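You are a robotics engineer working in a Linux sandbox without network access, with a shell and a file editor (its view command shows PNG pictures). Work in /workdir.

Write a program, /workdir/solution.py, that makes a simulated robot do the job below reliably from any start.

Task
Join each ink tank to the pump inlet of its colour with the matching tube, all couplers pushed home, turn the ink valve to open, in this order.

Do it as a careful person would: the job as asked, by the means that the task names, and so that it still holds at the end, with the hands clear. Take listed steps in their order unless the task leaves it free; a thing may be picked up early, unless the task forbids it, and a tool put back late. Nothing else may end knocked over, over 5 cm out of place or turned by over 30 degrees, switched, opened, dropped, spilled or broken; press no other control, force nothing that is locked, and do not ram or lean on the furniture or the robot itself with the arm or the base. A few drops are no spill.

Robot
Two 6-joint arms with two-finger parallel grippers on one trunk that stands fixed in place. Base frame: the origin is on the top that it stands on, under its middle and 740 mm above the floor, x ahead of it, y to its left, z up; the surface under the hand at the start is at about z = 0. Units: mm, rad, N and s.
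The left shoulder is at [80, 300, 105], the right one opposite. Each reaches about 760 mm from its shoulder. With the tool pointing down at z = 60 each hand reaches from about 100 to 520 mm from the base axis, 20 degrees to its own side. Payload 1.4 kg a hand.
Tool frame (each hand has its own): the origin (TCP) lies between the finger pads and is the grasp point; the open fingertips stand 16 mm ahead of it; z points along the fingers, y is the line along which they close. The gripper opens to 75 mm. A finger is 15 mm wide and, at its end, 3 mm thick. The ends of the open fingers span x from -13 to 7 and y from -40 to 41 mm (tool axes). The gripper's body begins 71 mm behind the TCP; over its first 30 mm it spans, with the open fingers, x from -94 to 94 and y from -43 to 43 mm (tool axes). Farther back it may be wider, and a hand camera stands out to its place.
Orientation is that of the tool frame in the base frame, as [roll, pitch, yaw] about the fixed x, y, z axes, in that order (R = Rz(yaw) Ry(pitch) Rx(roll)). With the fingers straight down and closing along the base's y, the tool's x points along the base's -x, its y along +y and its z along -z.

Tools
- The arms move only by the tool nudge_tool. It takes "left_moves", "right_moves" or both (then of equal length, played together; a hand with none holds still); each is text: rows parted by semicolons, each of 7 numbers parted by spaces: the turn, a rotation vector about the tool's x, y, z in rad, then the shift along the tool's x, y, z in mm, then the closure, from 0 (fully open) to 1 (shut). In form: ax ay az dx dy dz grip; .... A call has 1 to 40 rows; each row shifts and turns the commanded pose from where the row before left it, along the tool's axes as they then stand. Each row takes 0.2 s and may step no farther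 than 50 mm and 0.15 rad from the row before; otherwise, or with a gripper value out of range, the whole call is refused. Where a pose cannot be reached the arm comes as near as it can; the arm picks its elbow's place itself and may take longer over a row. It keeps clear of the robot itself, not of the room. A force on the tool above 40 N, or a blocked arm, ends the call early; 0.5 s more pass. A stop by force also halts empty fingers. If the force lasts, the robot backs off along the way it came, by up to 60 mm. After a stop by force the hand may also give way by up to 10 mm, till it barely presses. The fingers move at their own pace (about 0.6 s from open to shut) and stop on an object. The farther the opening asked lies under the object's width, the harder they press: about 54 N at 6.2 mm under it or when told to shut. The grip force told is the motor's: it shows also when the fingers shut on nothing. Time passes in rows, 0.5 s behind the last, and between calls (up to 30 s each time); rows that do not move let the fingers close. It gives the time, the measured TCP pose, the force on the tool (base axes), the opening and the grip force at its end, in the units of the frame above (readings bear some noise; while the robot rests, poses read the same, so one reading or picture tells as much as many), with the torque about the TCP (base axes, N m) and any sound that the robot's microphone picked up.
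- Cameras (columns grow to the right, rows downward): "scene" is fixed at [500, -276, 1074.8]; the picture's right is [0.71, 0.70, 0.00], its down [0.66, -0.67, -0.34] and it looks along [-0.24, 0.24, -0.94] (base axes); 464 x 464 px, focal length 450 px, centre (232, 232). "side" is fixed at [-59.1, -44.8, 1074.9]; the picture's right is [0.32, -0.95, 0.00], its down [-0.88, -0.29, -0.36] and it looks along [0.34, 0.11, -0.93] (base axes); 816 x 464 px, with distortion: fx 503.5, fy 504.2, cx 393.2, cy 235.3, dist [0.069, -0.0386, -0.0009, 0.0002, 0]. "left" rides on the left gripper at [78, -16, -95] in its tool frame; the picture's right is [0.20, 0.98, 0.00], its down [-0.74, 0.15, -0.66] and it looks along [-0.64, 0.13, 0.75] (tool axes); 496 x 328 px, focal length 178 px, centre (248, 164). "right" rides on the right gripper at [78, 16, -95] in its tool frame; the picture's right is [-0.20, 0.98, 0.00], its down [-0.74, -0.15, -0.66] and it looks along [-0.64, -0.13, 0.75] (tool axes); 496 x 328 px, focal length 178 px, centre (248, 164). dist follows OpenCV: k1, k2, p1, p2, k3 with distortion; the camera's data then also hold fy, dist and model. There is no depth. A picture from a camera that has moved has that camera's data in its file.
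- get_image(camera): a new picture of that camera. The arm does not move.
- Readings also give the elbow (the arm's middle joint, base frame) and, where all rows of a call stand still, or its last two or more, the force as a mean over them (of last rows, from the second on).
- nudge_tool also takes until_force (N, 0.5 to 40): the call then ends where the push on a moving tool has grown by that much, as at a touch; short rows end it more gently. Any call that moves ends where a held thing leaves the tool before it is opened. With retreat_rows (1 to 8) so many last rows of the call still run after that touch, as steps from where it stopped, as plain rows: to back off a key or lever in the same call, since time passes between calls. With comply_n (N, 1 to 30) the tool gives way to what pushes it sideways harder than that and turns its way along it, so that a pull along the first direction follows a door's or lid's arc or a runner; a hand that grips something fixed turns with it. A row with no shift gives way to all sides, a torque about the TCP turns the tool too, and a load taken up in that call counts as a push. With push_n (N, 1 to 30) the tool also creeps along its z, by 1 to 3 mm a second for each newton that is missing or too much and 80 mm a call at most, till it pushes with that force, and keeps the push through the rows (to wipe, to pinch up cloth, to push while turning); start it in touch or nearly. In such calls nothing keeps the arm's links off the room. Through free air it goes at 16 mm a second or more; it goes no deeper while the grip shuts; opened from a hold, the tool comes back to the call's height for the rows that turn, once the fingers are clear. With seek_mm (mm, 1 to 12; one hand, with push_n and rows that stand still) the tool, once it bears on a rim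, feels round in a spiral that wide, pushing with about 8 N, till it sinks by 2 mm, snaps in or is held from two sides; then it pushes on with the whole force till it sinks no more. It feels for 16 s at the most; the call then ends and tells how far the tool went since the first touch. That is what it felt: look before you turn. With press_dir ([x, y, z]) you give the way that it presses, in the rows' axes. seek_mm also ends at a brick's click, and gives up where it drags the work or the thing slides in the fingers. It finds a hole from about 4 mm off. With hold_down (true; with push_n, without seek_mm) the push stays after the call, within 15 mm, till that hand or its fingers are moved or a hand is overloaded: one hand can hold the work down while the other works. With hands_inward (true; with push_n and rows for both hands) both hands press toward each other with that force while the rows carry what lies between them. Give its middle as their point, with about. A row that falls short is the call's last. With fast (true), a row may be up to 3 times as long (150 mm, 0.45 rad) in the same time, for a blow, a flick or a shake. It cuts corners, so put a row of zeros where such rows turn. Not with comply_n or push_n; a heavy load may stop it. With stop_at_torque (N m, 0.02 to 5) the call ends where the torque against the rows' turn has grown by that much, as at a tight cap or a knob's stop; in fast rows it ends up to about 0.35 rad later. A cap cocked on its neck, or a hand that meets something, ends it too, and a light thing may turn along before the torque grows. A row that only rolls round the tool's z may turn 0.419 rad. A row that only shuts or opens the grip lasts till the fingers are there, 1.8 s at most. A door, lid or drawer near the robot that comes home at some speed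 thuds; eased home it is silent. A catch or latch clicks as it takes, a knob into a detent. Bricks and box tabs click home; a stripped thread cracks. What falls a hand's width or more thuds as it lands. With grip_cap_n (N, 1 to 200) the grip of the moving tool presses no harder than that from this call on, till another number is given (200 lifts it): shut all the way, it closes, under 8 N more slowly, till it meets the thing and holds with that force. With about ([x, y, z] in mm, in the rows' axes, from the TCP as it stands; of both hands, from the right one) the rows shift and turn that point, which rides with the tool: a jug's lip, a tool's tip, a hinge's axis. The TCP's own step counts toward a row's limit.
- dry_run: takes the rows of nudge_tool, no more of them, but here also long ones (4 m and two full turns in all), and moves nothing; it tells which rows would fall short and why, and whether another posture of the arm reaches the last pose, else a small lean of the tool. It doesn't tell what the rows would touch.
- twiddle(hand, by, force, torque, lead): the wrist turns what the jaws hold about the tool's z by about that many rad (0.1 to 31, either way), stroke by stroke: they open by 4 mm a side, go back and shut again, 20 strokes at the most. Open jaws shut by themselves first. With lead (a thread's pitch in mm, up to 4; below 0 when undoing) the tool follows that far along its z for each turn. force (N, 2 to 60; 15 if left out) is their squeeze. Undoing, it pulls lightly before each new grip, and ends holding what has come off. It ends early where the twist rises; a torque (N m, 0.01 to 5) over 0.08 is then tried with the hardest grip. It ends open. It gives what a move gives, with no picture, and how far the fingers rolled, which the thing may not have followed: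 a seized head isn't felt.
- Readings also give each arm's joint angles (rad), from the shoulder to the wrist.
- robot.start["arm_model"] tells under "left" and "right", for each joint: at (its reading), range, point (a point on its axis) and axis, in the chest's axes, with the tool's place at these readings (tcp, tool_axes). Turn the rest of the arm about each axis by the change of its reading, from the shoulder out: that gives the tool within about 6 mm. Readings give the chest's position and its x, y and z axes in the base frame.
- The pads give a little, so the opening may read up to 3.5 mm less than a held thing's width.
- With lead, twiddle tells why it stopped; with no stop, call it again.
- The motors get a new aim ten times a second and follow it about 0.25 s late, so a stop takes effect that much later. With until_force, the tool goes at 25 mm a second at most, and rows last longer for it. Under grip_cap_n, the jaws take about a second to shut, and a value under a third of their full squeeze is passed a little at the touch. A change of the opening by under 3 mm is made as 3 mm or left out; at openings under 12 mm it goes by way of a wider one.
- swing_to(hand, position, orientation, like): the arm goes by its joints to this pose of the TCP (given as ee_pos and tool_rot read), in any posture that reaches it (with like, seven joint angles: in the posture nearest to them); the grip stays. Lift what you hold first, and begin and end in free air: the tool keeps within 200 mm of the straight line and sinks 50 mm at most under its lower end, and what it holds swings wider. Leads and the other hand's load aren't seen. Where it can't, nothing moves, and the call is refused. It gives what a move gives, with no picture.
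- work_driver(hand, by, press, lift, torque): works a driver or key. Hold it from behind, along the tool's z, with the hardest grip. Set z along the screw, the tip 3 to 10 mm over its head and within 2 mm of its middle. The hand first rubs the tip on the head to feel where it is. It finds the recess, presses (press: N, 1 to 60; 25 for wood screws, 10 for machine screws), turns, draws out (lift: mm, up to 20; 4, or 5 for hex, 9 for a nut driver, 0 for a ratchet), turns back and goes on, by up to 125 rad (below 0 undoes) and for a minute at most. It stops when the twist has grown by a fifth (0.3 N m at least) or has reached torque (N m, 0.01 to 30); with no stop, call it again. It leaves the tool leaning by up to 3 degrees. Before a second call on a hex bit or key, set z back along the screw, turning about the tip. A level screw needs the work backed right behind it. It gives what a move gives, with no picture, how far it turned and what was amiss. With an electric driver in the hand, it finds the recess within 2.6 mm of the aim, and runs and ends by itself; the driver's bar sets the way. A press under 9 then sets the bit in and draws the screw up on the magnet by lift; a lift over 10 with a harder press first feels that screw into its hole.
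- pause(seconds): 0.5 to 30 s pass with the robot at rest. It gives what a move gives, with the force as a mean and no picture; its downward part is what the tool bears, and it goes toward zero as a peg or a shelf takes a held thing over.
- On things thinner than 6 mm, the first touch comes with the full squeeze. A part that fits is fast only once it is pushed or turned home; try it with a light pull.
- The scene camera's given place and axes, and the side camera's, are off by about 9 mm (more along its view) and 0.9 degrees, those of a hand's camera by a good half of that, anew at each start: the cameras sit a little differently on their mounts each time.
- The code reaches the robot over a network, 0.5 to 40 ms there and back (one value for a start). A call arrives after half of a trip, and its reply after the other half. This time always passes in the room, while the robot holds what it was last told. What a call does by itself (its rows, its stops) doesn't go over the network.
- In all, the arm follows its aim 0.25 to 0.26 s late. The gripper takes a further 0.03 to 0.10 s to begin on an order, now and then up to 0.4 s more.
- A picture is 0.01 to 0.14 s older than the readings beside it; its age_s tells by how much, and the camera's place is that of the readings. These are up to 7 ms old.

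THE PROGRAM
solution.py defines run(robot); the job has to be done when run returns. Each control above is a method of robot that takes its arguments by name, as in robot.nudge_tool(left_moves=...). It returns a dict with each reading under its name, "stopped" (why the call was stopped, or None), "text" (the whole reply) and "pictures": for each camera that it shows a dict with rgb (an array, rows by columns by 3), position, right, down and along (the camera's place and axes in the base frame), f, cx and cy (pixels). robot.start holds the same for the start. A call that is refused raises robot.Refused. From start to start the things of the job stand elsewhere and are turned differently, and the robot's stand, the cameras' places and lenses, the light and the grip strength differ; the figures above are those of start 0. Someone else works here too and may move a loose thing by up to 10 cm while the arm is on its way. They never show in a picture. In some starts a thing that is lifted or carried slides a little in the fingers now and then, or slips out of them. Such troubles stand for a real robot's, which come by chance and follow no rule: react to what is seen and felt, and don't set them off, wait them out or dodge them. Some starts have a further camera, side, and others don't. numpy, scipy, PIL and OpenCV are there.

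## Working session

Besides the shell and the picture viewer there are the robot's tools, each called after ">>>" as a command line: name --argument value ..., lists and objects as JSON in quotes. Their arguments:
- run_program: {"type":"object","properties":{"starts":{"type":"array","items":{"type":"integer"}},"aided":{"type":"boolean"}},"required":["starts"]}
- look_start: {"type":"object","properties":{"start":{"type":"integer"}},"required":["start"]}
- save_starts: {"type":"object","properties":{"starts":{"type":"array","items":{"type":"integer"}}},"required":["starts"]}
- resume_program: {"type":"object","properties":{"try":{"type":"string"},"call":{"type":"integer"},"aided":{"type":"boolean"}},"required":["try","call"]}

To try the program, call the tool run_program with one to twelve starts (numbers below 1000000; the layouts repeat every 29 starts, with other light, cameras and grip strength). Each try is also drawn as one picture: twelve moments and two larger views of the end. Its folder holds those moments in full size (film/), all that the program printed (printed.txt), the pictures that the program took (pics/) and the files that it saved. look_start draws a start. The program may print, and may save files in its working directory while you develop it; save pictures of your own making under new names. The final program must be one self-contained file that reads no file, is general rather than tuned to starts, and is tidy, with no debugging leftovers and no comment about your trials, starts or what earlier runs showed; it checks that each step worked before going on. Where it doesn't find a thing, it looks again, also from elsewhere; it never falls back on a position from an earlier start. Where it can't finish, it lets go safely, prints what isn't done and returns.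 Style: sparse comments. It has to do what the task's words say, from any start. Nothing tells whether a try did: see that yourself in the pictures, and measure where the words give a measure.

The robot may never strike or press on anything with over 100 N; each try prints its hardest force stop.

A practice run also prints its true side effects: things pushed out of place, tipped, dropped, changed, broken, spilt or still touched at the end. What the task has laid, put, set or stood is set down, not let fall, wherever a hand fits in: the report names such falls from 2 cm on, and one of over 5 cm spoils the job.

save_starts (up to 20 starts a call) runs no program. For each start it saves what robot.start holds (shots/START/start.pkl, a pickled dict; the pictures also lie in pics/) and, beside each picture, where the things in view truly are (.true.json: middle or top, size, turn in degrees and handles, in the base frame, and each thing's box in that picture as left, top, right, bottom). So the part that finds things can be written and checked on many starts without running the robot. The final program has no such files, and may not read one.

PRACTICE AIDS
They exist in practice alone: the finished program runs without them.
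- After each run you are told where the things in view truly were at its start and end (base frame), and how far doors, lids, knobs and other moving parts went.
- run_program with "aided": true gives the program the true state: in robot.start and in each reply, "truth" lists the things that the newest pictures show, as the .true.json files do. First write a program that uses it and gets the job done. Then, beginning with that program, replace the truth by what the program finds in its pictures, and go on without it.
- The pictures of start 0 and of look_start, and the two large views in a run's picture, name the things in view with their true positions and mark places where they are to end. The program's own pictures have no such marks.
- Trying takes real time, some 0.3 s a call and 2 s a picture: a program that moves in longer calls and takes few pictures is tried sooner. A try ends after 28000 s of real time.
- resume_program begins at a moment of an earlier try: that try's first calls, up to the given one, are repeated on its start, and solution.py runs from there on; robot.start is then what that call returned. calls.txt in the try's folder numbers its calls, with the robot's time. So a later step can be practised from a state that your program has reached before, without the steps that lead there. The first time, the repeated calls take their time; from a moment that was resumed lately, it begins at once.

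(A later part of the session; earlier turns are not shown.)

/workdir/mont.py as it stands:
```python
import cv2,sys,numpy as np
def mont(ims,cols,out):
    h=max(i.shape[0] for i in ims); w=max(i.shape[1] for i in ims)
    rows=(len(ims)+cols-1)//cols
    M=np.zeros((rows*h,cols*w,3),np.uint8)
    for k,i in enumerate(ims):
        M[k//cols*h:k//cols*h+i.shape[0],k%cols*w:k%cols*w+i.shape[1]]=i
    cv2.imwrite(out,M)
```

>>> run_program --starts '[2]'

```text
start 2: the program ran to its end; ended at 18 s after 22 calls; force stops 0; side effects: none; picture: runs/006_start2/film.png
truly, at the start (base frame, mm): magenta ink tube middle [184.0, 181.0, 4.0]; magenta coupler middle [273.0, 240.0, 7.0], turned -74.0 degrees; magenta coupler middle [291.0, 171.0, 8.0], turned -79.0 degrees; cyan ink tube middle [277.0, 154.0, 4.0]; cyan coupler middle [374.0, 203.0, 8.0], turned -81.0 degrees; cyan coupler middle [377.0, 141.0, 8.0], turned -78.0 degrees; white ink tube middle [273.0, 81.0, 4.0]; white coupler middle [375.0, 89.0, 8.0], turned -105.0 degrees; white coupler middle [367.0, 27.0, 7.0], turned -103.0 degrees; black ink tube middle [261.0, -83.0, 3.0]; black coupler middle [348.0, -22.0, 8.0], turned -72.0 degrees; black coupler middle [367.0, -83.0, 8.0], turned -72.0 degrees; yellow ink tube middle [288.0, -206.0, 3.0]; yellow coupler middle [392.0, -182.0, 8.0], turned -95.0 degrees; yellow coupler middle [386.0, -246.0, 8.0], turned -95.0 degrees; green ink tube middle [177.0, -252.0, 3.0]
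truly, at the end (base frame, mm): magenta ink tube middle [184.0, 181.0, 4.0]; magenta coupler middle [273.0, 240.0, 7.0], turned -74.0 degrees; magenta coupler middle [291.0, 171.0, 8.0], turned -79.0 degrees; cyan ink tube middle [277.0, 154.0, 4.0]; cyan coupler middle [374.0, 203.0, 8.0], turned -81.0 degrees; cyan coupler middle [377.0, 141.0, 8.0], turned -78.0 degrees; white ink tube middle [273.0, 81.0, 4.0]; white coupler middle [375.0, 89.0, 8.0], turned -105.0 degrees; white coupler middle [367.0, 27.0, 7.0], turned -103.0 degrees; black ink tube middle [261.0, -83.0, 3.0]; black coupler middle [348.0, -22.0, 8.0], turned -72.0 degrees; black coupler middle [367.0, -83.0, 8.0], turned -72.0 degrees; yellow ink tube middle [288.0, -206.0, 3.0]; yellow coupler middle [392.0, -182.0, 8.0], turned -95.0 degrees; yellow coupler middle [386.0, -246.0, 8.0], turned -95.0 degrees; green ink tube middle [177.0, -252.0, 3.0]
```

```bash
cd /workdir; cat runs/006_start2/out.txt; python3 -c "
from mont import *
import pickle
L=pickle.load(open('runs/006_start2/log.pkl','rb'))
ims=[]
for k,e in enumerate(L):
    i=e['pic']['rgb'][...,::-1].copy()
    if e['cam']=='right': i=cv2.resize(i[::-1,::-1],None,fx=1.3,fy=1.3)
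    else: continue
    i=(255*(i/255.)**0.7).astype('uint8')
    cv2.putText(i,str(k),(5,25),0,0.8,(0,0,255),2); ims.append(i)
mont(ims,3,'v/a.png')
"
```

```text
l [290. 130. 110.] err [ 0.  -0.6 -1.8] rot [ 0.09  0.57 -0.21] F [2.3, -0.7, 1.2] op 74.9   1.7
r [290. -10. 170.] err [-2.1 -4.6 -0.7] rot [-0.36  0.71 -0.56] F [-0.9, -1.2, -0.7] op 0.0   5.0
r [290. -10. 170.] err [-1.3  1.6  0.4] rot [-0.03 -0.06  0.24] F [0.1, -0.3, 0.0] op 0.0   5.8
l [290. 130. 110.] err [0.2 0.2 0. ] rot [ 0.21 -0.   -0.02] F [0.8, -0.9, 0.3] op 74.9   6.5
l [290. 130. 110.] err [0.7 0.6 0.3] rot [0.09 0.   0.09] F [1.5, -1.0, 0.2] op 33.6   7.2
l [290. 130. 110.] err [0.3 0.3 0.5] rot [ 0.09 -0.11 -0.02] F [1.2, -0.2, 0.5] op 14.7   8.4
l [290. 130. 110.] err [ 0.3 -0.1  0.3] rot [-0.09 -0.23 -0.09] F [0.7, 0.0, 0.7] op 0.0   9.7
l [290. 130. 110.] err [0.6 0.1 0.1] rot [-0.16 -0.21  4.02] F [-0.6, 0.3, -0.6] op 15.0  SHORT 13.1
l [290. 130. 110.] err [0.7 0.  0.1] rot [-0.16 -0.21  4.02] F [0.8, 0.0, -0.7] op 74.9  SHORT 14.3
l [330. 130. 110.] err [-1.8 -1.8  0.1] rot [ 0.03  0.39 -0.87] F [1.2, -1.4, 0.0] op 15.4   17.6
```

View /workdir/v/a.png

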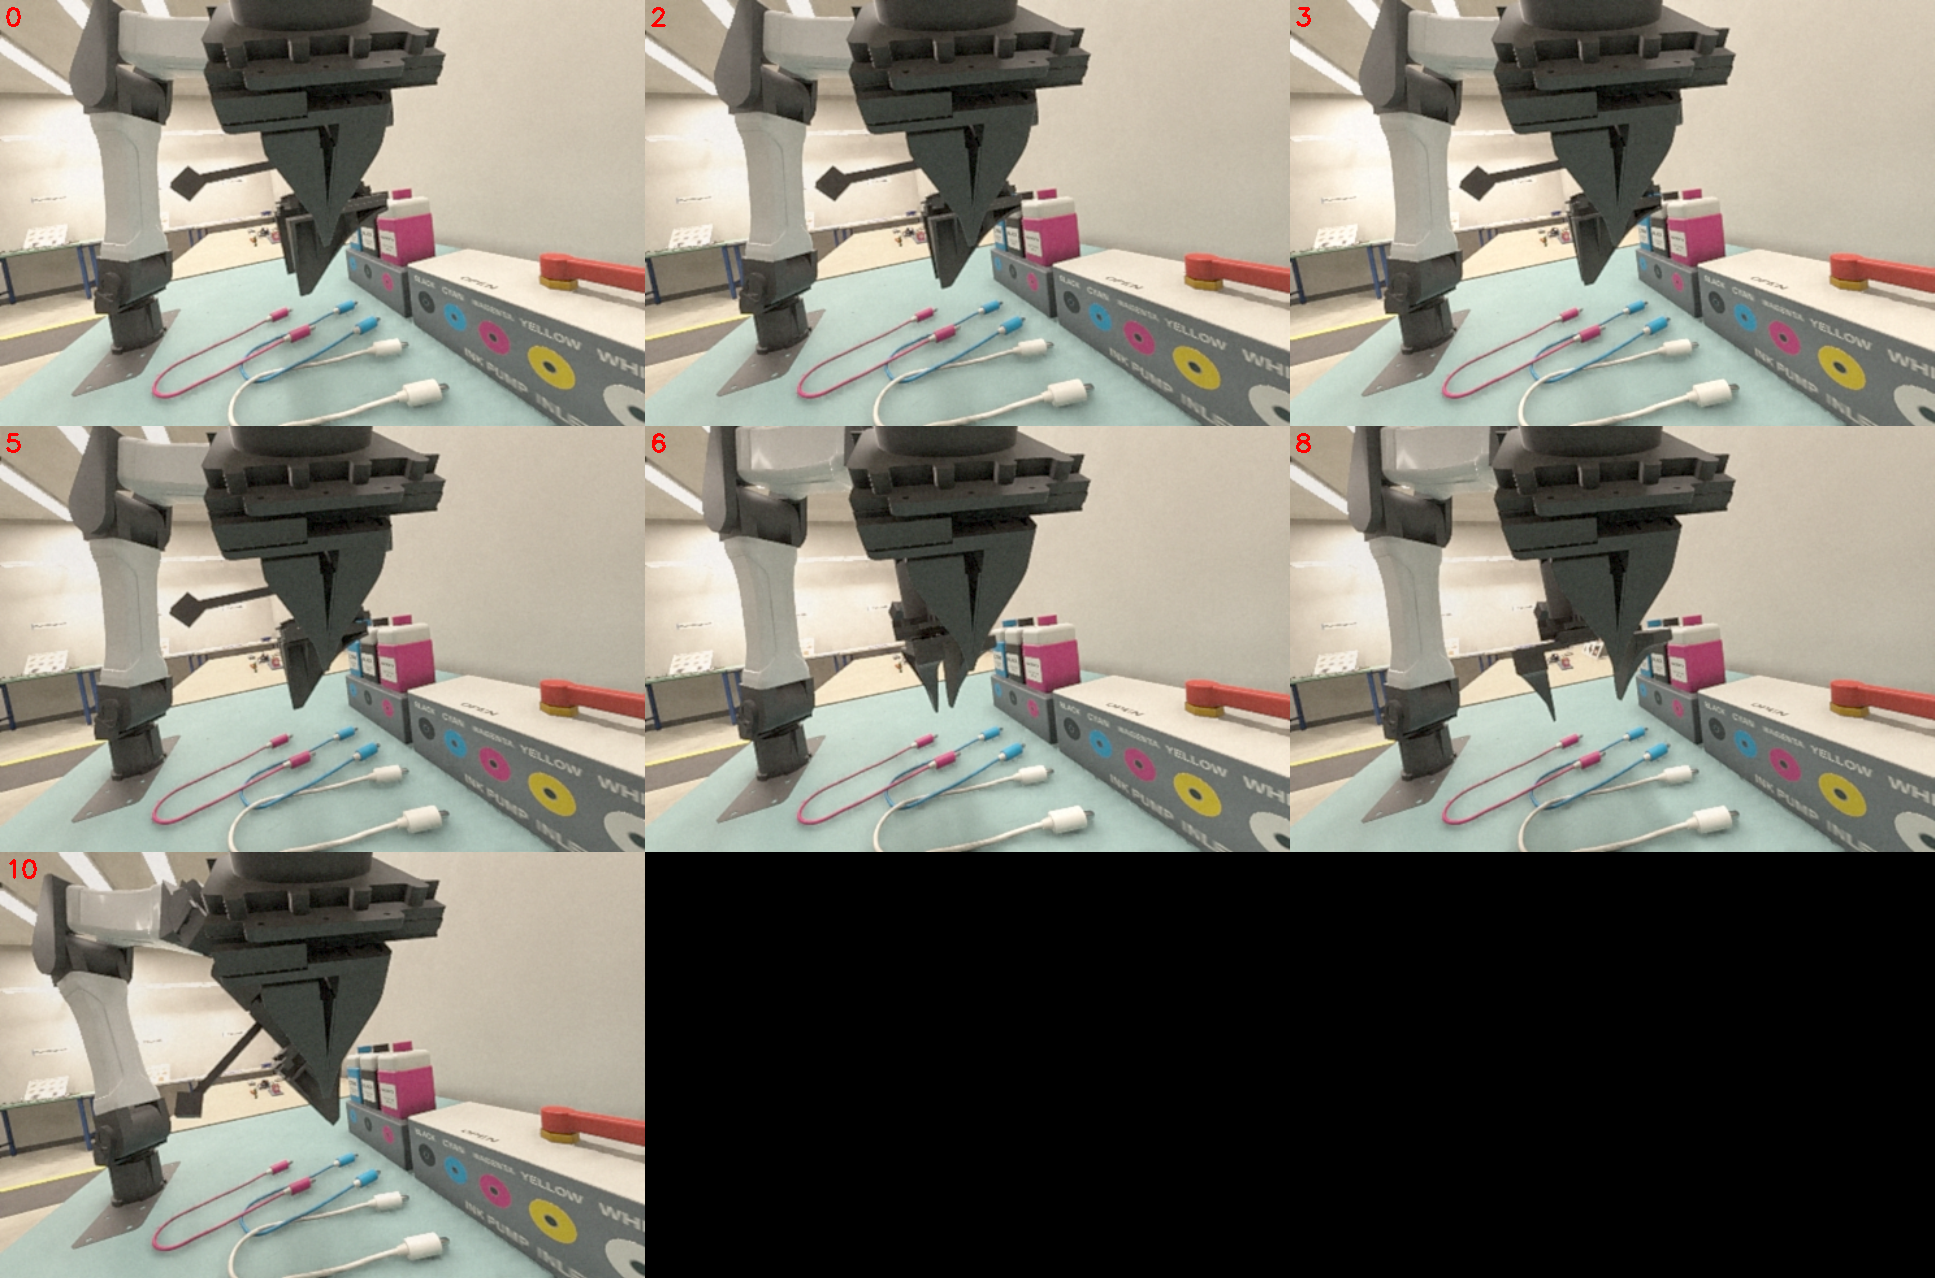

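```bash
cd /workdir; python3 -c "
from mont import *
ims=[]
for s in range(6,29):
  for c in ('left','right')[s%2:s%2+1]:
    i=cv2.imread(f'shots/{s}/pics/000_{c}.png')[:270]; i=cv2.resize(i,None,fx=0.66,fy=0.66,interpolation=cv2.INTER_AREA); cv2.putText(i,str(s),(5,25),0,0.6,(0,0,255),2); ims.append(i)
mont(ims,6,f'v/a.png')
"
```

```text
(no output)
```

View /workdir/v/a.png

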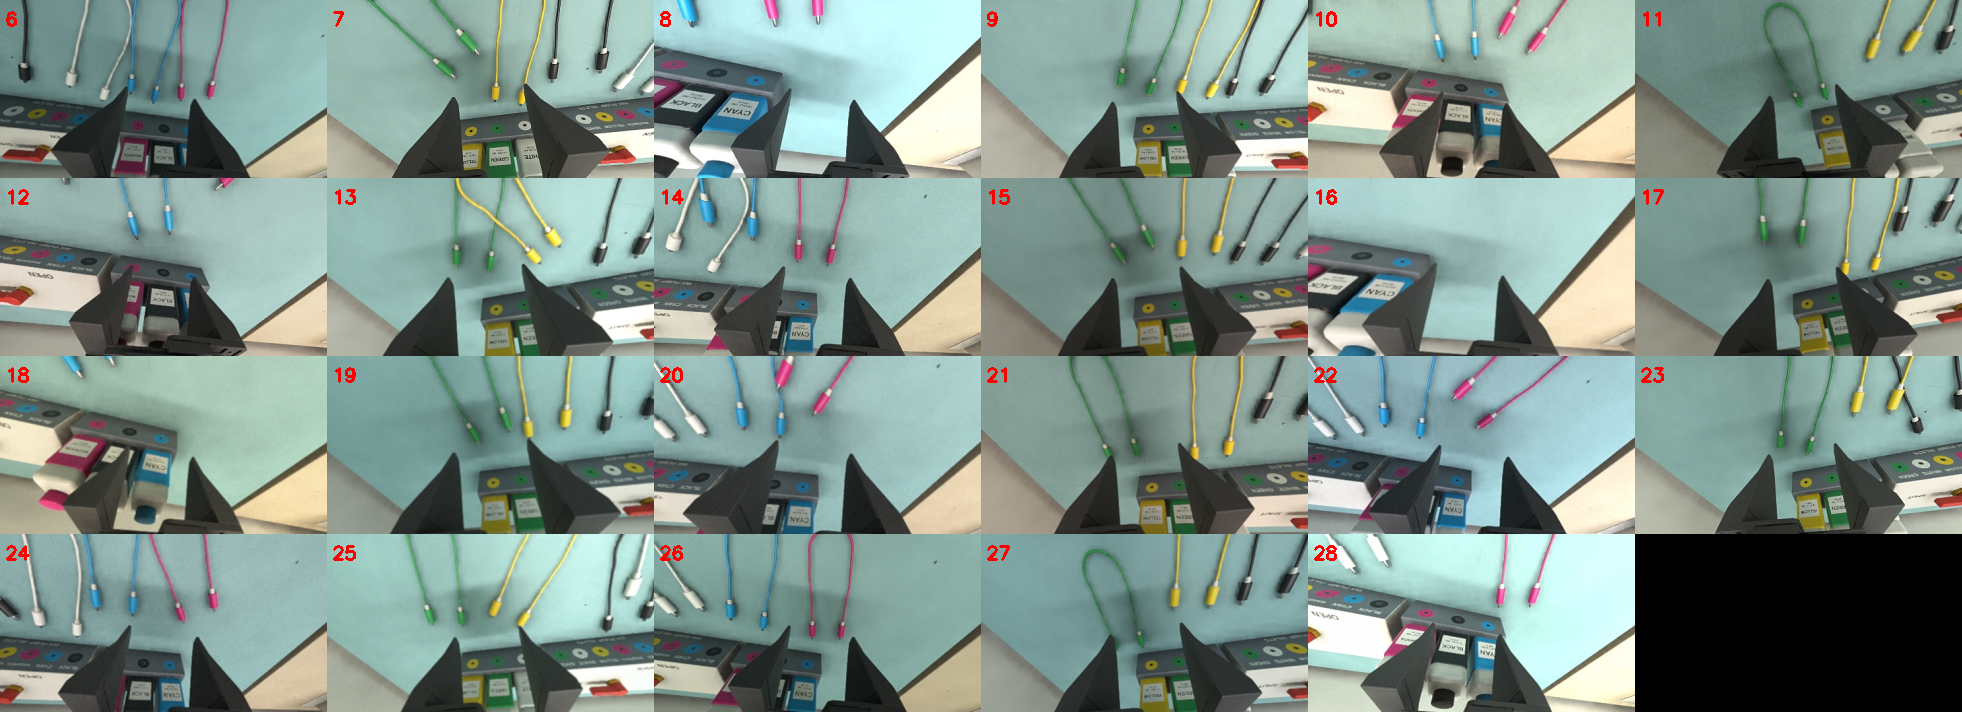

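```bash
cd /workdir; cat > cs.py <<'E'
import json,glob,numpy as np,cv2
np.set_printoptions(precision=2,suppress=True,linewidth=200)
D={}
T=[]
for s in range(29):
  for c in('left','right'):
    im=cv2.imread(f'shots/{s}/pics/000_{c}.png')[...,::-1].astype(float)
    tab=np.median(im[:90,100:400].reshape(-1,3),0); T.append(tab)
    for t in json.load(open(f'shots/{s}/pics/000_{c}.true.json'))['things']:
        if 'coupler' in t['name'] and 'box' in t:
            l,u,r,b=t['box']
            if l<3 or u<3 or r>492 or b>135: continue
            x,y=(l+r)//2,(u+b)//2
            D.setdefault(t['name'],[]).append((np.median(im[y-1:y+2,x-1:x+2].reshape(-1,3),0),tab))
T=np.array(T); L=np.log(T+8)
print('table',T.min(0),T.max(0),'a',np.percentile(L[:,0]-L[:,1],[0,10,50,90,100]),'b',np.percentile(L[:,2]-L[:,1],[0,10,50,90,100]))
for k,v in D.items():
    v=np.array(v); L=np.log(v[:,0]+8)-np.log(v[:,1]+8)
    print(k,len(v),'rgb',np.median(v[:,0],0),'a',np.percentile(L[:,0]-L[:,1],[0,10,50,90,100]),'b',np.percentile(L[:,2]-L[:,1],[0,10,50,90,100]),'g',np.percentile(L[:,1],[0,10,50,90,100]))
E
python3 cs.py
```

```text
table [110. 139. 131.] [199. 249. 248.] a [-0.27 -0.24 -0.2  -0.15 -0.11] b [-0.12 -0.06 -0.03  0.01  0.05]
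black coupler 33 rgb [60. 60. 59.] a [0.16 0.19 0.21 0.23 0.24] b [-0.04 -0.    0.01  0.04  0.04] g [-1.28 -1.07 -0.91 -0.69 -0.55]
yellow coupler 31 rgb [233. 206.  72.] a [0.15 0.2  0.33 0.35 0.36] b [-1.33 -1.14 -0.95 -0.69 -0.58] g [-0.03  0.16  0.24  0.3   0.34]
cyan coupler 26 rgb [ 69.5 163.  214.5] a [-0.84 -0.76 -0.59 -0.42 -0.33] b [0.16 0.2  0.24 0.26 0.27] g [-0.22 -0.17 -0.09  0.03  0.09]
white coupler 24 rgb [244. 243. 235.] a [0.18 0.18 0.19 0.21 0.21] b [-0.05 -0.03 -0.02  0.03  0.04] g [0.02 0.2  0.26 0.3  0.34]
magenta coupler 22 rgb [213.5  94.  138.5] a [0.84 0.93 0.98 1.11 1.14] b [0.35 0.36 0.42 0.5  0.51] g [-1.05 -0.91 -0.7  -0.53 -0.45]
```

```bash
cd /workdir; cat > boot.py <<'E'
import pickle,numpy as np,cv2
from scipy.spatial.transform import Rotation as Ro
from scipy.optimize import least_squares
np.set_printoptions(precision=2,suppress=True,linewidth=200)
def blobs(rgb):
    L=np.log(cv2.GaussianBlur(rgb.astype(np.float32),(0,0),0.6)+8)
    tab=np.median(L[:80,100:400].reshape(-1,3),0)
    L=L-tab; a=L[...,0]-L[...,1]; b=L[...,2]-L[...,1]
    M={'c':(a<-0.3)&(b>0.15),'m':(a>0.6)&(b>0.25),'y':(b<-0.45)&(a>0.1)&(a<0.6),'g':(a<-0.15)&(b<-0.15)}
    out=[]
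    for k,m in M.items():
        cs,hi=cv2.findContours(m.astype('uint8'),cv2.RETR_CCOMP,cv2.CHAIN_APPROX_NONE)
        for c,h in zip(cs,hi[0] if hi is not None else []):
            if h[3]>=0 or h[2]<0 or len(c)<20: continue
            (x,y),(w,hh),an=cv2.fitEllipse(c)
            if abs(cv2.contourArea(c)/(np.pi*w*hh/4)-1)<0.04 and min(w,hh)>0.4*max(w,hh) and max(w,hh)<70:
                ca,sa=np.cos(np.radians(an)),np.sin(np.radians(an)); d=c[:,0]-[x,y]
                r=np.hypot((d[:,0]*ca+d[:,1]*sa)/w*2,(-d[:,0]*sa+d[:,1]*ca)/hh*2)
                if np.abs(r-1).max()*min(w,hh)/2<1.3: out.append((k,x,y,w,hh))
    return out
if __name__=='__main__':
  for s in (0,1,4,10):
    L=pickle.load(open(f'runs/005_start{s}/log.pkl','rb'))
    P={}
    for i,e in enumerate(L):
        p=e['pic']
        for k,x,y,w,h in blobs(p['rgb']):
            d=p['along']+p['right']*(x-p['cx'])/p['f']+p['down']*(y-p['cy'])/p['f']
            q=p['position']+d*(430-p['position'][0])/d[0]
            P.setdefault((e['cam'],k),[]).append((p['position'],d/np.linalg.norm(d),q[1]))
    for key,v in sorted(P.items()):
        ys=np.array([t[2] for t in v]); mid=(ys.max()+ys.min())/2
        for g in ([t for t in v if t[2]<mid],[t for t in v if t[2]>=mid]) if np.ptp(ys)>90 else (v,):
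            if len(g)<3: continue
            A=sum(np.eye(3)-np.outer(d,d) for o,d,_ in g); b=sum((np.eye(3)-np.outer(d,d))@o for o,d,_ in g)
            X=np.linalg.solve(A,b); print(s,key,len(g),X,np.sqrt(np.mean([np.sum(np.cross(X-o,d)**2) for o,d,_ in g])).round(1))
E
python3 boot.py
```

```text
0 ('left', 'c') 7 [438.26  57.86  50.15] 3.8
0 ('left', 'm') 8 [439.82  18.39  50.02] 3.2
0 ('left', 'm') 8 [433.94 177.    46.91] 4.4
0 ('right', 'g') 7 [ 442.3  -104.44   43.44] 6.2
0 ('right', 'm') 4 [434.51  13.64  43.54] 5.8
0 ('right', 'm') 5 [426.39 169.45  45.64] 3.7
0 ('right', 'y') 3 [438.05 -25.43  41.96] 7.4
1 ('left', 'c') 3 [439.09 -11.38  44.43] 3.6
1 ('left', 'c') 4 [453.84 238.24  40.27] 3.6
1 ('left', 'g') 3 [ 434.37 -170.67   45.11] 2.5
1 ('left', 'm') 11 [438.66 108.39  42.31] 4.8
1 ('right', 'c') 3 [427.85  14.79  47.32] 5.1
1 ('right', 'c') 3 [399.72 238.1   50.73] 4.0
1 ('right', 'g') 5 [ 439.66 -143.04   47.43] 7.3
1 ('right', 'm') 6 [423.63 -20.32  46.97] 7.8
1 ('right', 'm') 4 [423.02 137.53  46.24] 4.2
1 ('right', 'y') 4 [425.04 -64.94  45.22] 6.3
4 ('left', 'c') 3 [446.65 -52.37  48.19] 4.0
4 ('left', 'c') 4 [443.7  188.81  35.02] 7.8
4 ('left', 'm') 8 [447.16  69.86  43.71] 6.9
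4 ('right', 'c') 8 [434.52 -46.39  45.99] 4.7
4 ('right', 'c') 4 [433.92 193.75  51.76] 3.1
4 ('right', 'g') 4 [ 445.28 -210.61   48.02] 2.7
4 ('right', 'm') 11 [436.49 -86.96  46.39] 4.3
4 ('right', 'm') 4 [426.64  70.6   53.23] 2.8
4 ('right', 'y') 6 [ 440.95 -127.45   48.03] 2.8
10 ('left', 'c') 8 [437.41 111.3   40.68] 3.7
10 ('left', 'g') 3 [ 443.15 -180.59   37.73] 2.0
10 ('left', 'm') 10 [436.02  71.85  41.51] 4.1
10 ('left', 'm') 8 [433.57 225.26  42.38] 4.2
10 ('left', 'y') 5 [438.52  34.16  39.71] 3.3
10 ('right', 'g') 3 [ 442.23 -186.84   43.69] 5.9
10 ('right', 'g') 3 [433.27 -44.66  42.86] 6.0
10 ('right', 'm') 3 [402.7   71.58  57.96] 8.4
10 ('right', 'm') 4 [402.29 231.53  51.98] 8.0
```

```bash
cd /workdir; cat > boot2.py <<'E'
from boot import *
import itertools
YS={'P':dict(zip('kcmywg',[100,60,20,-20,-60,-100])),'T':dict(zip('ckmwgy',[300,240,180,-180,-240,-300]))}
def camRp(p): return np.c_[p['right'],p['down'],p['along']],np.array(p['position'])
def proj(R,c,X): 
    q=(X-c)@R; return q[...,:2]/q[...,2:]*177.5+[248,164]
def app(R,c,x): return Ro.from_rotvec(x[:3]).as_matrix()@R,c+x[3:]
res=[]
for s,y0 in ((0,0),(1,-55),(4,-108),(10,52)):
    L=pickle.load(open(f'runs/005_start{s}/log.pkl','rb'))
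    for i,e in enumerate(L):
        p=e['pic']; R,c=camRp(p); c=c-[436,y0,0]
        m=[]
        for k,x,y,w,h in blobs(p['rgb']):
            ds=[(np.linalg.norm(proj(R,c,np.array([0,YS[t][k],45.]))-[x,y]),t) for t in 'PT']
            d,t=min(ds)
            if d<35: m.append((t,k,x,y,w,h))
        if len(m)>=4: res.append((s,i,R,c,m,p['rgb']))
print(len(res))
keys=[(t,k) for t in 'PT' for k in 'cmyg']
def F(x):
    G=x[:24].reshape(8,3); r=[]
    for j,(s,i,R,c,m,_) in enumerate(res):
        xx=x[24+6*j:30+6*j]; R1,c1=app(R,c,xx)
        for t,k,u,v,w,h in m: r+=list((proj(R1,c1,np.array([0,YS[t][k],45.])+G[keys.index((t,k))])-[u,v])/0.3)
        r+=list(xx[:3]/0.05)+list(xx[3:]/8)
    r+=list(G.ravel()/10)+list(G[[0,1,2,3]][:,[0,2]].ravel()/0.01)+[G[0,1]/0.01,G[3,1]/0.01]
    return np.array(r)
o=least_squares(F,np.zeros(24+6*len(res)),loss='soft_l1')
for k,g in zip(keys,o.x[:24].reshape(8,3)): print(k,g)
ims=[]
for j,(s,i,R,c,m,rgb) in enumerate(res):
    xx=o.x[24+6*j:30+6*j]; R1,c1=app(R,c,xx)
    if len(m)>=5 and c1[2]<160 and len(ims)<5:
        Y,Z=np.meshgrid(np.arange(350,-350,-.4),np.arange(110,-15,-.4))
        uv=proj(R1,c1,np.stack([0*Y,Y,Z],-1)).astype('float32')
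        ims.append(cv2.remap(rgb[...,::-1].copy(),uv[...,0],uv[...,1],cv2.INTER_CUBIC)); print(s,i,np.degrees(xx[:3]),xx[3:],c1)
cv2.imwrite('v/a.png',np.vstack(ims[:3]))
E
python3 boot2.py
```

```text
24
('P', 'c') [-0. -0.  0.]
('P', 'm') [ 0.   -0.29 -0.  ]
('P', 'y') [ 0.   -0.38 -0.  ]
('P', 'g') [0. 0. 0.]
('T', 'c') [-2.69  2.31  0.91]
('T', 'm') [-0.67  1.77  0.26]
('T', 'y') [-0.62  6.48  0.31]
('T', 'g') [-0.32  3.77  0.2 ]
0 5 [ 2.47  1.33 -0.7 ] [ 4.66  5.89 -4.29] [-211.34  -91.01  113.51]
0 6 [ 2.4   1.54 -1.12] [ 2.36  6.58 -5.61] [-156.64 -110.92   95.89]
0 22 [ 1.23  0.01 -1.35] [-2.95 14.08  0.95] [-168.85 -111.02  106.45]
1 9 [0.37 0.03 2.25] [-8.12  4.38  1.57] [-178.42  180.88  108.47]
1 22 [ 1.7   0.12 -4.07] [ 6.99  4.93 -2.41] [-151.51  -73.67  100.49]
```

View /workdir/v/a.png

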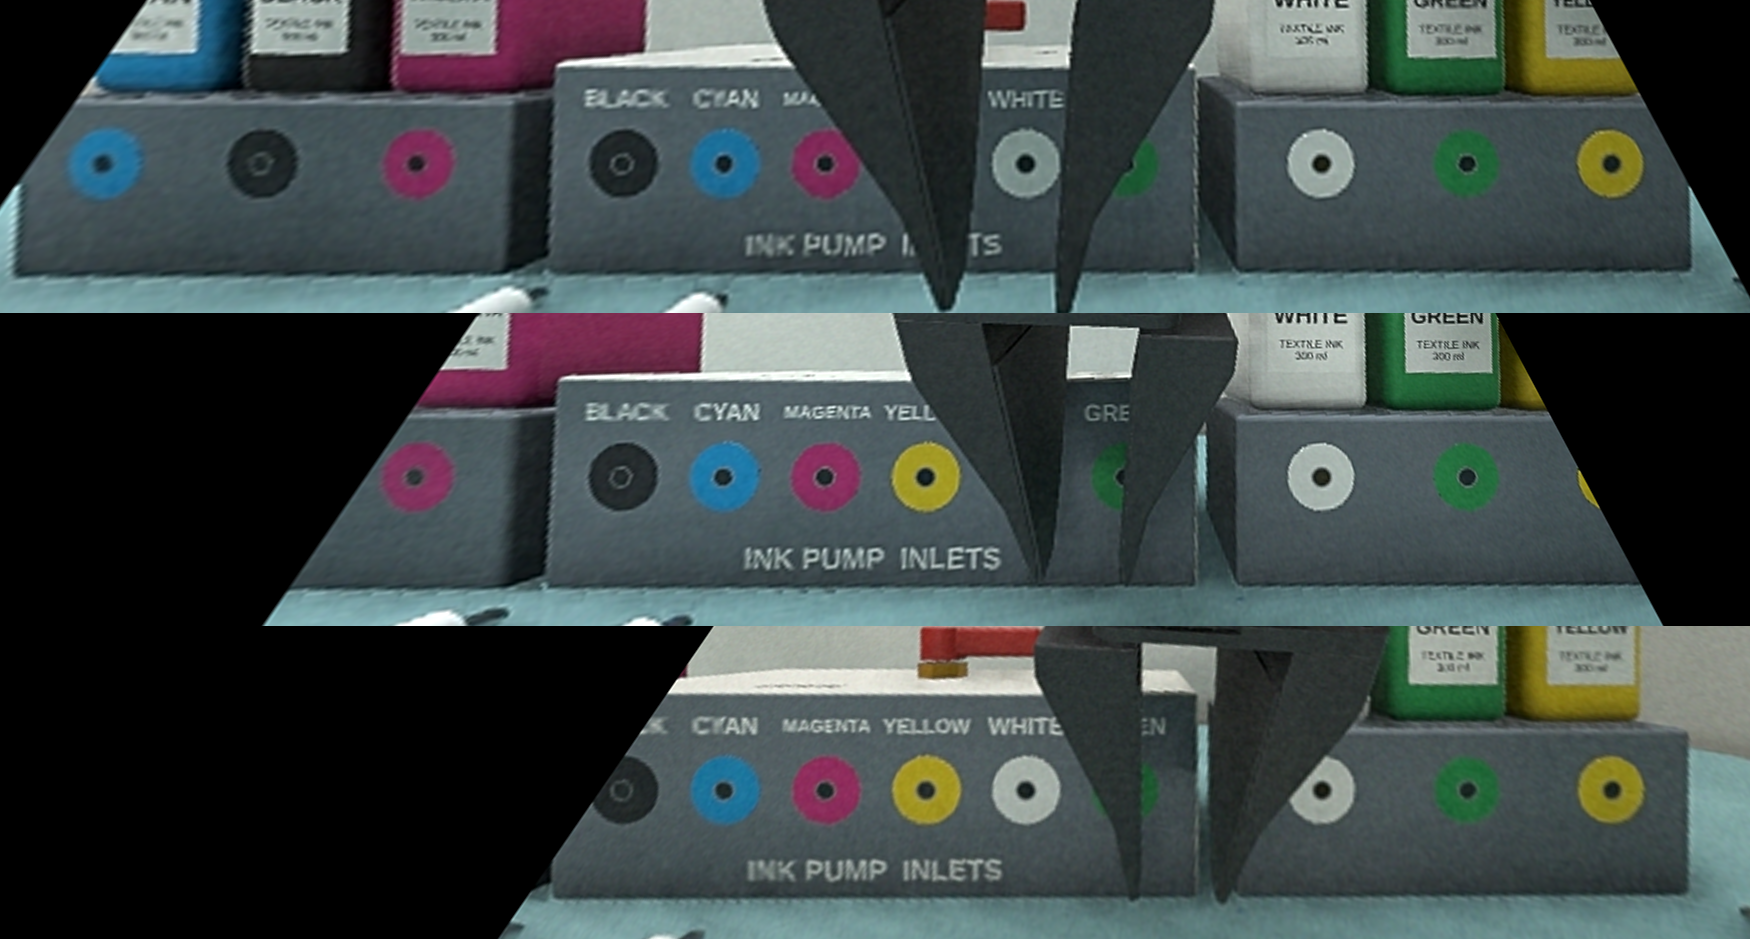

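```bash
cd /workdir; cat > trk.py <<'E'
import numpy as np, cv2
from scipy.spatial.transform import Rotation as Ro
from scipy.optimize import least_squares
np.set_printoptions(precision=2,suppress=True,linewidth=200)
def sample(img,uv):
    uv=np.asarray(uv,np.float32); sh=uv.shape[:-1]; u=uv.reshape(-1,2)
    n=len(u); pad=(-n)%1024; u=np.vstack([u,np.zeros((pad,2),np.float32)]).reshape(-1,1024,2)
    o=cv2.remap(img,u,None,cv2.INTER_LINEAR,borderMode=cv2.BORDER_REPLICATE)
    return o.reshape(-1,*img.shape[2:])[:n].reshape(*sh,*img.shape[2:])
def proj(R,c,X,f=177.5,k1=0,cc=(247.5,163.5)):
    q=(X-c)@R; n=q[...,:2]/np.maximum(q[...,2:],1e-3); n=n*(1+k1*(n**2).sum(-1,keepdims=True)); return n*f+cc
# geometry vector: 12 ring Y, ring Z, ring r, box edges
G0=np.array([300,240,180,100,60,20,-20,-60,-100,-180,-240,-300, 43,13.7, 333,147,130,-130,-147,-333, 82,70, 0,0],float)
COL='ckmkcmywgwgy'
def model(G):
    P=[];N=[];K=[]
    an=np.arange(24)*np.pi/12
    for i in range(12):
        n=np.c_[0*an,np.cos(an),np.sin(an)]; x=G[22] if i<3 else G[23] if i>8 else 0
        P.append([x,G[i],G[12]]+n*G[13]); N.append(n); K+=[i]*24
    for b in range(3):
        y1,y0=G[14+2*b],G[15+2*b]; h=G[20] if b==1 else G[21]; x=(G[22],0,G[23])[b]
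        t=np.linspace(.05,.95,24); s=np.linspace(.12,.88,12)
        for k,(p,n) in enumerate(((np.c_[0*t+x,y0+t*(y1-y0),0*t],[0,0,-1]),(np.c_[0*t+x,y0+t*(y1-y0),0*t+h],[0,0,1]),(np.c_[0*s+x,0*s+y1,s*h],[0,1,0]),(np.c_[0*s+x,0*s+y0,s*h],[0,-1,0]))):
            P.append(p); N.append(np.tile(n,(len(p),1))); K+=[12+4*b+k]*len(p)
    return np.vstack(P),np.vstack(N).astype(float),np.array(K)
def feats(rgb,tab):
    L=np.log(rgb+8)-np.log(tab+8)
    return np.stack([L[...,0]-L[...,1],L[...,2]-L[...,1],L[...,1]],-1)
def isface(F): return (np.abs(F[...,0]-0.1)<0.16)&(np.abs(F[...,1]-0.11)<0.1)&(F[...,2]<-0.2)
def iscol(F,c):
    a,b,g=F[...,0],F[...,1],F[...,2]
    return {'c':(a<-0.2)&(b>0.15),'m':(a>0.5)&(b>0.2),'y':(b<-0.35)&(a>0.1)&(a<0.6),'g':(a<-0.1)&(b<-0.1),
            'w':(np.abs(a-0.17)<0.15)&(np.abs(b)<0.12),'k':(np.abs(a-0.17)<0.2)&(np.abs(b-0.04)<0.12)}[c]
def measure(rgb,tab,R,c,G,rng,hand):
    P,N,K=model(G)
    u=proj(R,c,P); T=np.cross(N,[1,0,0])
    t=proj(R,c,P+T*.3)-u; n=np.c_[t[:,1],-t[:,0]]; n/=np.linalg.norm(n,axis=1,keepdims=True)+1e-9
    dn=((proj(R,c,P+N*.3)-u)*n).sum(1)/.3; n*=np.sign(dn)[:,None]
    ok=((P-c)@R[:,2]>20)&(u[:,0]>4)&(u[:,0]<491)&(u[:,1]>4)&(u[:,1]<323)&(np.abs(dn)>0.3)
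    ok&=sample(hand,u)<0.5
    s=np.arange(-rng-2.5,rng+2.51,.5)
    S=sample(rgb,u[:,None]+n[:,None]*s[:,None]); F=feats(S,tab)
    w=5
    ins,out=F[:,:-2*w],F[:,2*w:]
    Lg=np.sqrt(S+8)
    g=np.linalg.norm(Lg[:,w+2:len(s)-w+2]-Lg[:,w-2:len(s)-w-2],axis=-1)
    gate=np.zeros(g.shape,bool)
    for k in np.unique(K):
        m=K==k
        if k<12:
            gate[m]=iscol(ins[m],COL[k])&isface(out[m])
            if COL[k]=='w': gate[m]&=ins[m][...,2]>out[m][...,2]+0.3
            if COL[k]=='k': gate[m]&=ins[m][...,2]<out[m][...,2]-0.2
        else:
            gate[m]=isface(ins[m])&(out[m][...,2]>ins[m][...,2]+0.18)
    sc=g*gate; j=sc.argmax(1); i=np.arange(len(P))
    ok&=(sc[i,j]>0.6)&(j>0)&(j<g.shape[1]-1)
    j=np.clip(j,1,g.shape[1]-2); a,b,d=g[i,j-1],g[i,j],g[i,j+1]
    ok&=(b>=a)&(b>=d)
    off=s[w+j]+0.5*0.5*(a-d)/np.minimum(a-2*b+d,-1e-6)
    return np.flatnonzero(ok),(u+n*off[:,None])[ok],n[ok]
def app(R,c,x): return Ro.from_rotvec(x[:3]).as_matrix()@R,c+x[3:]
def track(rgb,tab,R,c,G,hand,R0,c0,rngs=(6,4,2.5,2)):
    P,N,K=model(G)
    for rng in rngs:
        i,u,n=measure(rgb,tab,R,c,G,rng,hand)
        def F(x):
            R1,c1=app(R,c,x); r=((proj(R1,c1,P[i])-u)*n).sum(1); s=rng/4
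            r=np.sign(r)*np.sqrt(np.log1p((r/s)**2))*s
            return np.r_[r/0.5,Ro.from_matrix(R1@R0.T).as_rotvec()/0.05,(c1-c0)/15]
        o=least_squares(F,np.zeros(6),x_scale=[.01]*3+[1]*3); R,c=app(R,c,o.x)
    r=((proj(R,c,P[i])-u)*n).sum(1)
    return R,c,(i,u,n),r,np.linalg.inv(o.jac.T@o.jac)
E
cat > boot3.py <<'E'
from trk import *
import pickle
from boot import blobs
YS={'P':dict(zip('kcmywg',[100,60,20,-20,-60,-100])),'T':dict(zip('ckmwgy',[300,240,180,-180,-240,-300]))}
out=[];ims=[]
for s,y0 in ((0,0),(1,-55),(4,-108),(10,52)):
    L=pickle.load(open(f'runs/005_start{s}/log.pkl','rb'))
    for i,e in enumerate(L):
        p=e['pic']; R0=np.c_[p['right'],p['down'],p['along']]; R0=Ro.from_matrix(R0).as_matrix(); c0=p['position']-[436,y0,0]
        m=[]
        for k,x,y,w,h in blobs(p['rgb']):
            d,t=min([(np.linalg.norm(proj(R0,c0,np.array([0,YS[t][k],43.]))-[x,y]),t) for t in 'PT'])
            if d<35: m.append((np.array([0,YS[t][k],43.]),np.array([x,y])))
        if len(m)<2: continue
        o=least_squares(lambda x:np.r_[np.concatenate([proj(*app(R0,c0,x),X)-u for X,u in m]),x[:3]/.04,x[3:]/10],np.zeros(6))
        R,c=app(R0,c0,o.x)
        rgb=p['rgb'].astype('float32'); tab=np.median(rgb[:80,100:400].reshape(-1,3),0)
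        hand=np.zeros(rgb.shape[:2],'float32')
        R,c,ms,r,C=track(rgb,tab,R,c,G0,hand,R0,c0)
        out.append(dict(s=s,i=i,R=R,c=c,R0=R0,c0=c0,ms=ms,e=e))
        if s==4 and i in(4,6,9,16,20,21):
            im=cv2.resize(p['rgb'][60:260,:,::-1],None,fx=2,fy=2,interpolation=cv2.INTER_CUBIC)
            for u,rr in zip(ms[1],r): cv2.circle(im,(int(u[0]*2+1),int(u[1]*2-119)),1,(0,255,0) if abs(rr)<.7 else (0,0,255),-1)
            ims.append(im)
        if s==4: print(s,i,len(r),np.median(np.abs(r)).round(2),np.degrees(Ro.from_matrix(R@R0.T).as_rotvec()),c-c0,np.degrees(np.sqrt(np.diag(C)[:3])))
pickle.dump(out,open('boot3.pkl','wb'))
from mont import mont; mont(ims,2,'v/a.png')
E
python3 boot3.py
```

```text
4 5 263 0.29 [ 3.42  0.91 -0.9 ] [-3.56  6.98  0.98] [0.03 0.31 0.04]
4 6 228 0.31 [ 3.37  0.6  -1.12] [-6.63  5.4  -1.31] [0.03 0.26 0.04]
4 7 202 0.32 [ 3.2   1.12 -1.11] [-6.79  5.22  1.41] [0.03 0.27 0.05]
4 9 145 0.31 [ 2.27  1.85 -1.77] [-7.09  5.15  4.54] [0.07 0.35 0.11]
4 11 94 0.26 [ 1.83  1.49 -0.83] [-9.35  0.45  3.45] [0.17 0.52 0.34]
4 13 184 0.19 [ 0.66  1.42 -1.76] [4.43 7.03 1.65] [0.15 0.24 0.14]
4 14 224 0.2 [ 0.6   1.51 -1.95] [4.29 6.86 2.35] [0.09 0.22 0.08]
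4 15 215 0.21 [ 0.64  1.43 -1.88] [4.26 5.85 2.02] [0.08 0.22 0.08]
4 16 242 0.24 [-0.33  1.95 -2.1 ] [5.05 6.05 3.59] [0.05 0.21 0.05]
4 18 72 0.25 [-0.63  1.77 -1.54] [ 3.18  1.61 -1.99] [0.09 1.02 0.19]
4 19 195 0.27 [-0.68  0.96 -1.5 ] [ 0.54  5.29 -5.07] [0.04 0.27 0.06]
4 20 229 0.28 [-0.29  0.98 -0.97] [-2.39  4.7  -4.75] [0.03 0.26 0.04]
4 21 227 0.25 [-0.07  0.61 -1.5 ] [-1.92  1.42 -6.19] [0.03 0.37 0.06]
4 22 242 0.27 [ 0.47  0.71 -1.3 ] [-1.76  4.4  -4.13] [0.03 0.23 0.04]
4 23 159 0.32 [ 0.25  0.05 -1.47] [ 2.18  3.06 -5.84] [0.05 0.47 0.1 ]
4 24 183 0.22 [ 1.01  0.68 -1.41] [-1.79  7.87 -3.  ] [0.04 0.27 0.05]
4 25 215 0.23 [ 1.14 -0.04 -1.52] [-1.52  6.06 -6.76] [0.04 0.48 0.07]
```

View /workdir/v/a.png

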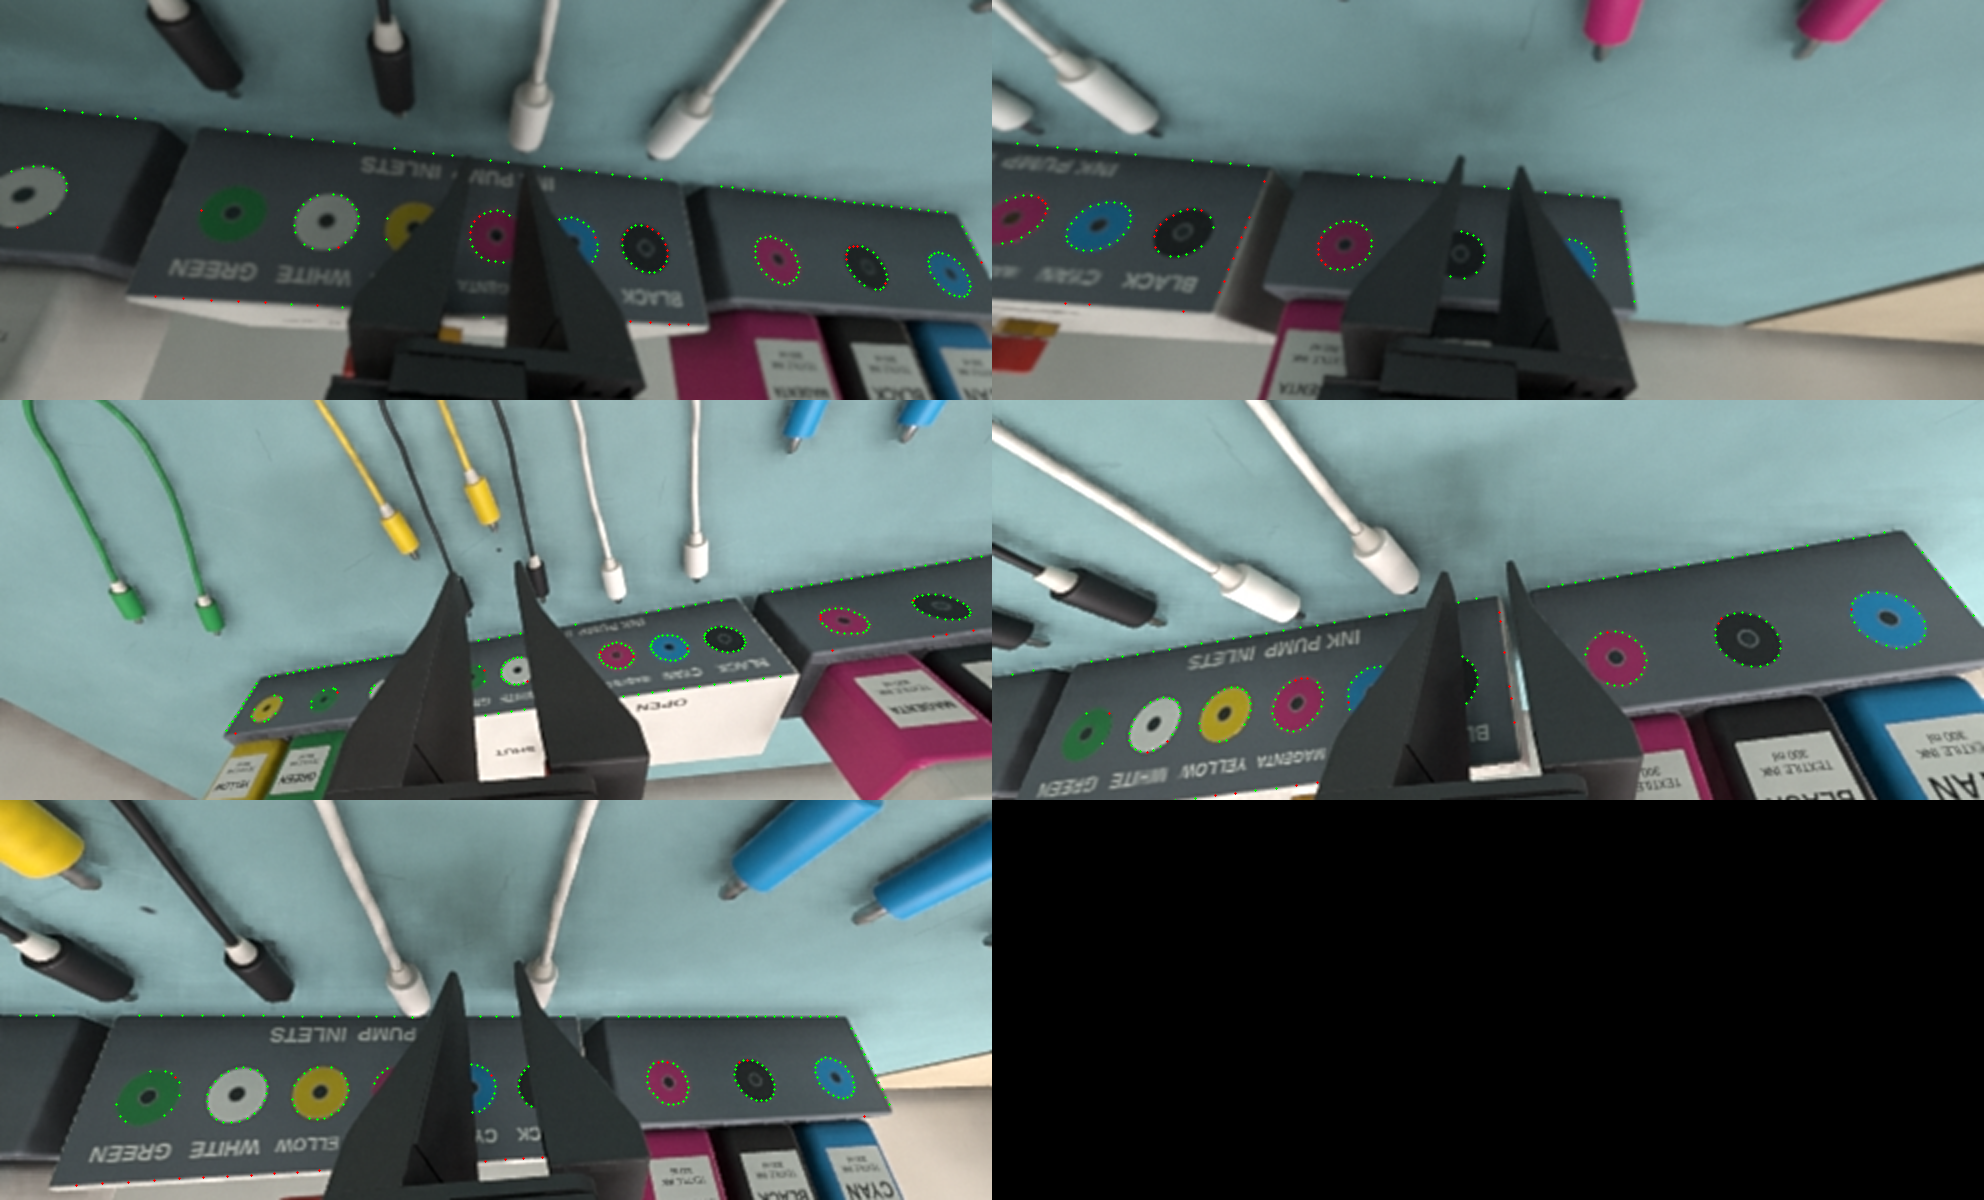

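```bash
cd /workdir; cat > ba.py <<'E'
from trk import *
import pickle,sys
V=pickle.load(open('boot3.pkl','rb'))
V=[v for v in V if len(v['ms'][0])>120]
cams=sorted({(v['s'],v['e']['cam']) for v in V})
G=G0.copy(); G[20]=83.5
I=np.zeros((len(cams),4))
def res(v,G,I,x):
    P=model(G)[0] if G.ndim==1 else G
    i,u,n=v['ms']; R,c=app(v['R'],v['c'],x)
    return ((proj(R,c,P[i],177.5+I[0],I[1],np.array([247.5,163.5])+I[2:])-u)*n).sum(1)
for outer in range(3):
  for v in V:
    rgb=v['e']['pic']['rgb'].astype('float32'); tab=np.median(rgb[:80,100:400].reshape(-1,3),0)
    v['ms']=measure(rgb,tab,v['R'],v['c'],G,3,np.zeros(rgb.shape[:2],'float32'))
  for it in range(5):
    ng=len(G)+I.size; H=np.zeros((ng,ng)); b=np.zeros(ng); keep=[]
    P=model(G)[0]; Pd=[model(G+np.eye(len(G))[k]*1e-3)[0] for k in range(len(G))]; allr=[]
    for v in V:
        ci=cams.index((v['s'],v['e']['cam'])); z=np.zeros(6); r=res(v,P,I[ci],z); w=1/(1+(r/0.4)**2)/0.25**2; allr.append(r)
        Jx=np.array([(res(v,P,I[ci],np.eye(6)[k]*1e-5)-r)/1e-5 for k in range(6)]).T
        Jg=np.zeros((len(r),ng))
        for k in range(len(G)): Jg[:,k]=(res(v,Pd[k],I[ci],z)-r)/1e-3
        for k in range(4): Jg[:,len(G)+4*ci+k]=(res(v,P,I[ci]+np.eye(4)[k]*1e-4,z)-r)/1e-4
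        A=np.linalg.inv(Jx.T@(w[:,None]*Jx)+1e-3*np.eye(6)); B=Jx.T@(w[:,None]*Jg); g=Jx.T@(w*r)
        H+=Jg.T@(w[:,None]*Jg)-B.T@A@B; b+=Jg.T@(w*r)-B.T@A@g; keep.append((A,B,g))
    sig=np.r_[np.full(len(G),5.),np.tile([3,.03,2,2],len(cams))]; sig[[3,8]]=1e-3
    if len(sys.argv)>1: sig[len(G):]=1e-5
    H+=np.diag(1/sig**2); b+=np.r_[G-G0,I.ravel()]/sig**2
    d=-np.linalg.solve(H,b); G=G+d[:len(G)]; I=I+d[len(G):].reshape(-1,4)
    for v,(A,B,g) in zip(V,keep): v['R'],v['c']=app(v['R'],v['c'],-A@(g+B@d))
  print(np.median(np.abs(np.concatenate(allr))))
print(G); np.set_printoptions(precision=3)
for c,i in zip(cams,I): print(c,i)
pickle.dump(V,open('ba.pkl','wb'))
E
python3 ba.py; python3 ba.py fix | head -5
```

```text
0.17242990265449995
0.17325718171455196
0.1697248818486825
[ 300.72  240.39  180.13  100.     59.86   19.76  -20.17  -59.98 -100.   -179.58 -239.13 -298.19   43.29   13.37  333.33  145.99  128.11 -128.29 -145.75 -330.27   81.57   66.21   -0.27    0.09]
(0, 'left') [ 0.994 -0.001 -5.603  1.251]
(0, 'right') [ 2.182  0.     0.9   -0.998]
(1, 'left') [-1.566  0.     1.637  0.924]
(1, 'right') [2.733 0.    0.629 0.393]
(4, 'left') [0.783 0.001 0.33  1.48 ]
(4, 'right') [ 2.06   0.    -0.705 -0.294]
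(10, 'left') [2.287 0.001 0.474 1.246]
(10, 'right') [ 2.614 -0.     1.856  1.831]
0.17410992331921307
0.17946357939455343
0.1798891311011736
[ 301.25  240.72  180.33  100.     59.85   19.76  -20.23  -60.04 -100.   -179.66 -239.27 -298.43   43.28   13.45  334.05  145.96  128.15 -128.79 -145.93 -330.51   81.48   72.44   -0.24    0.1 ]
(0, 'left') [-0.  0. -0. -0.]
```

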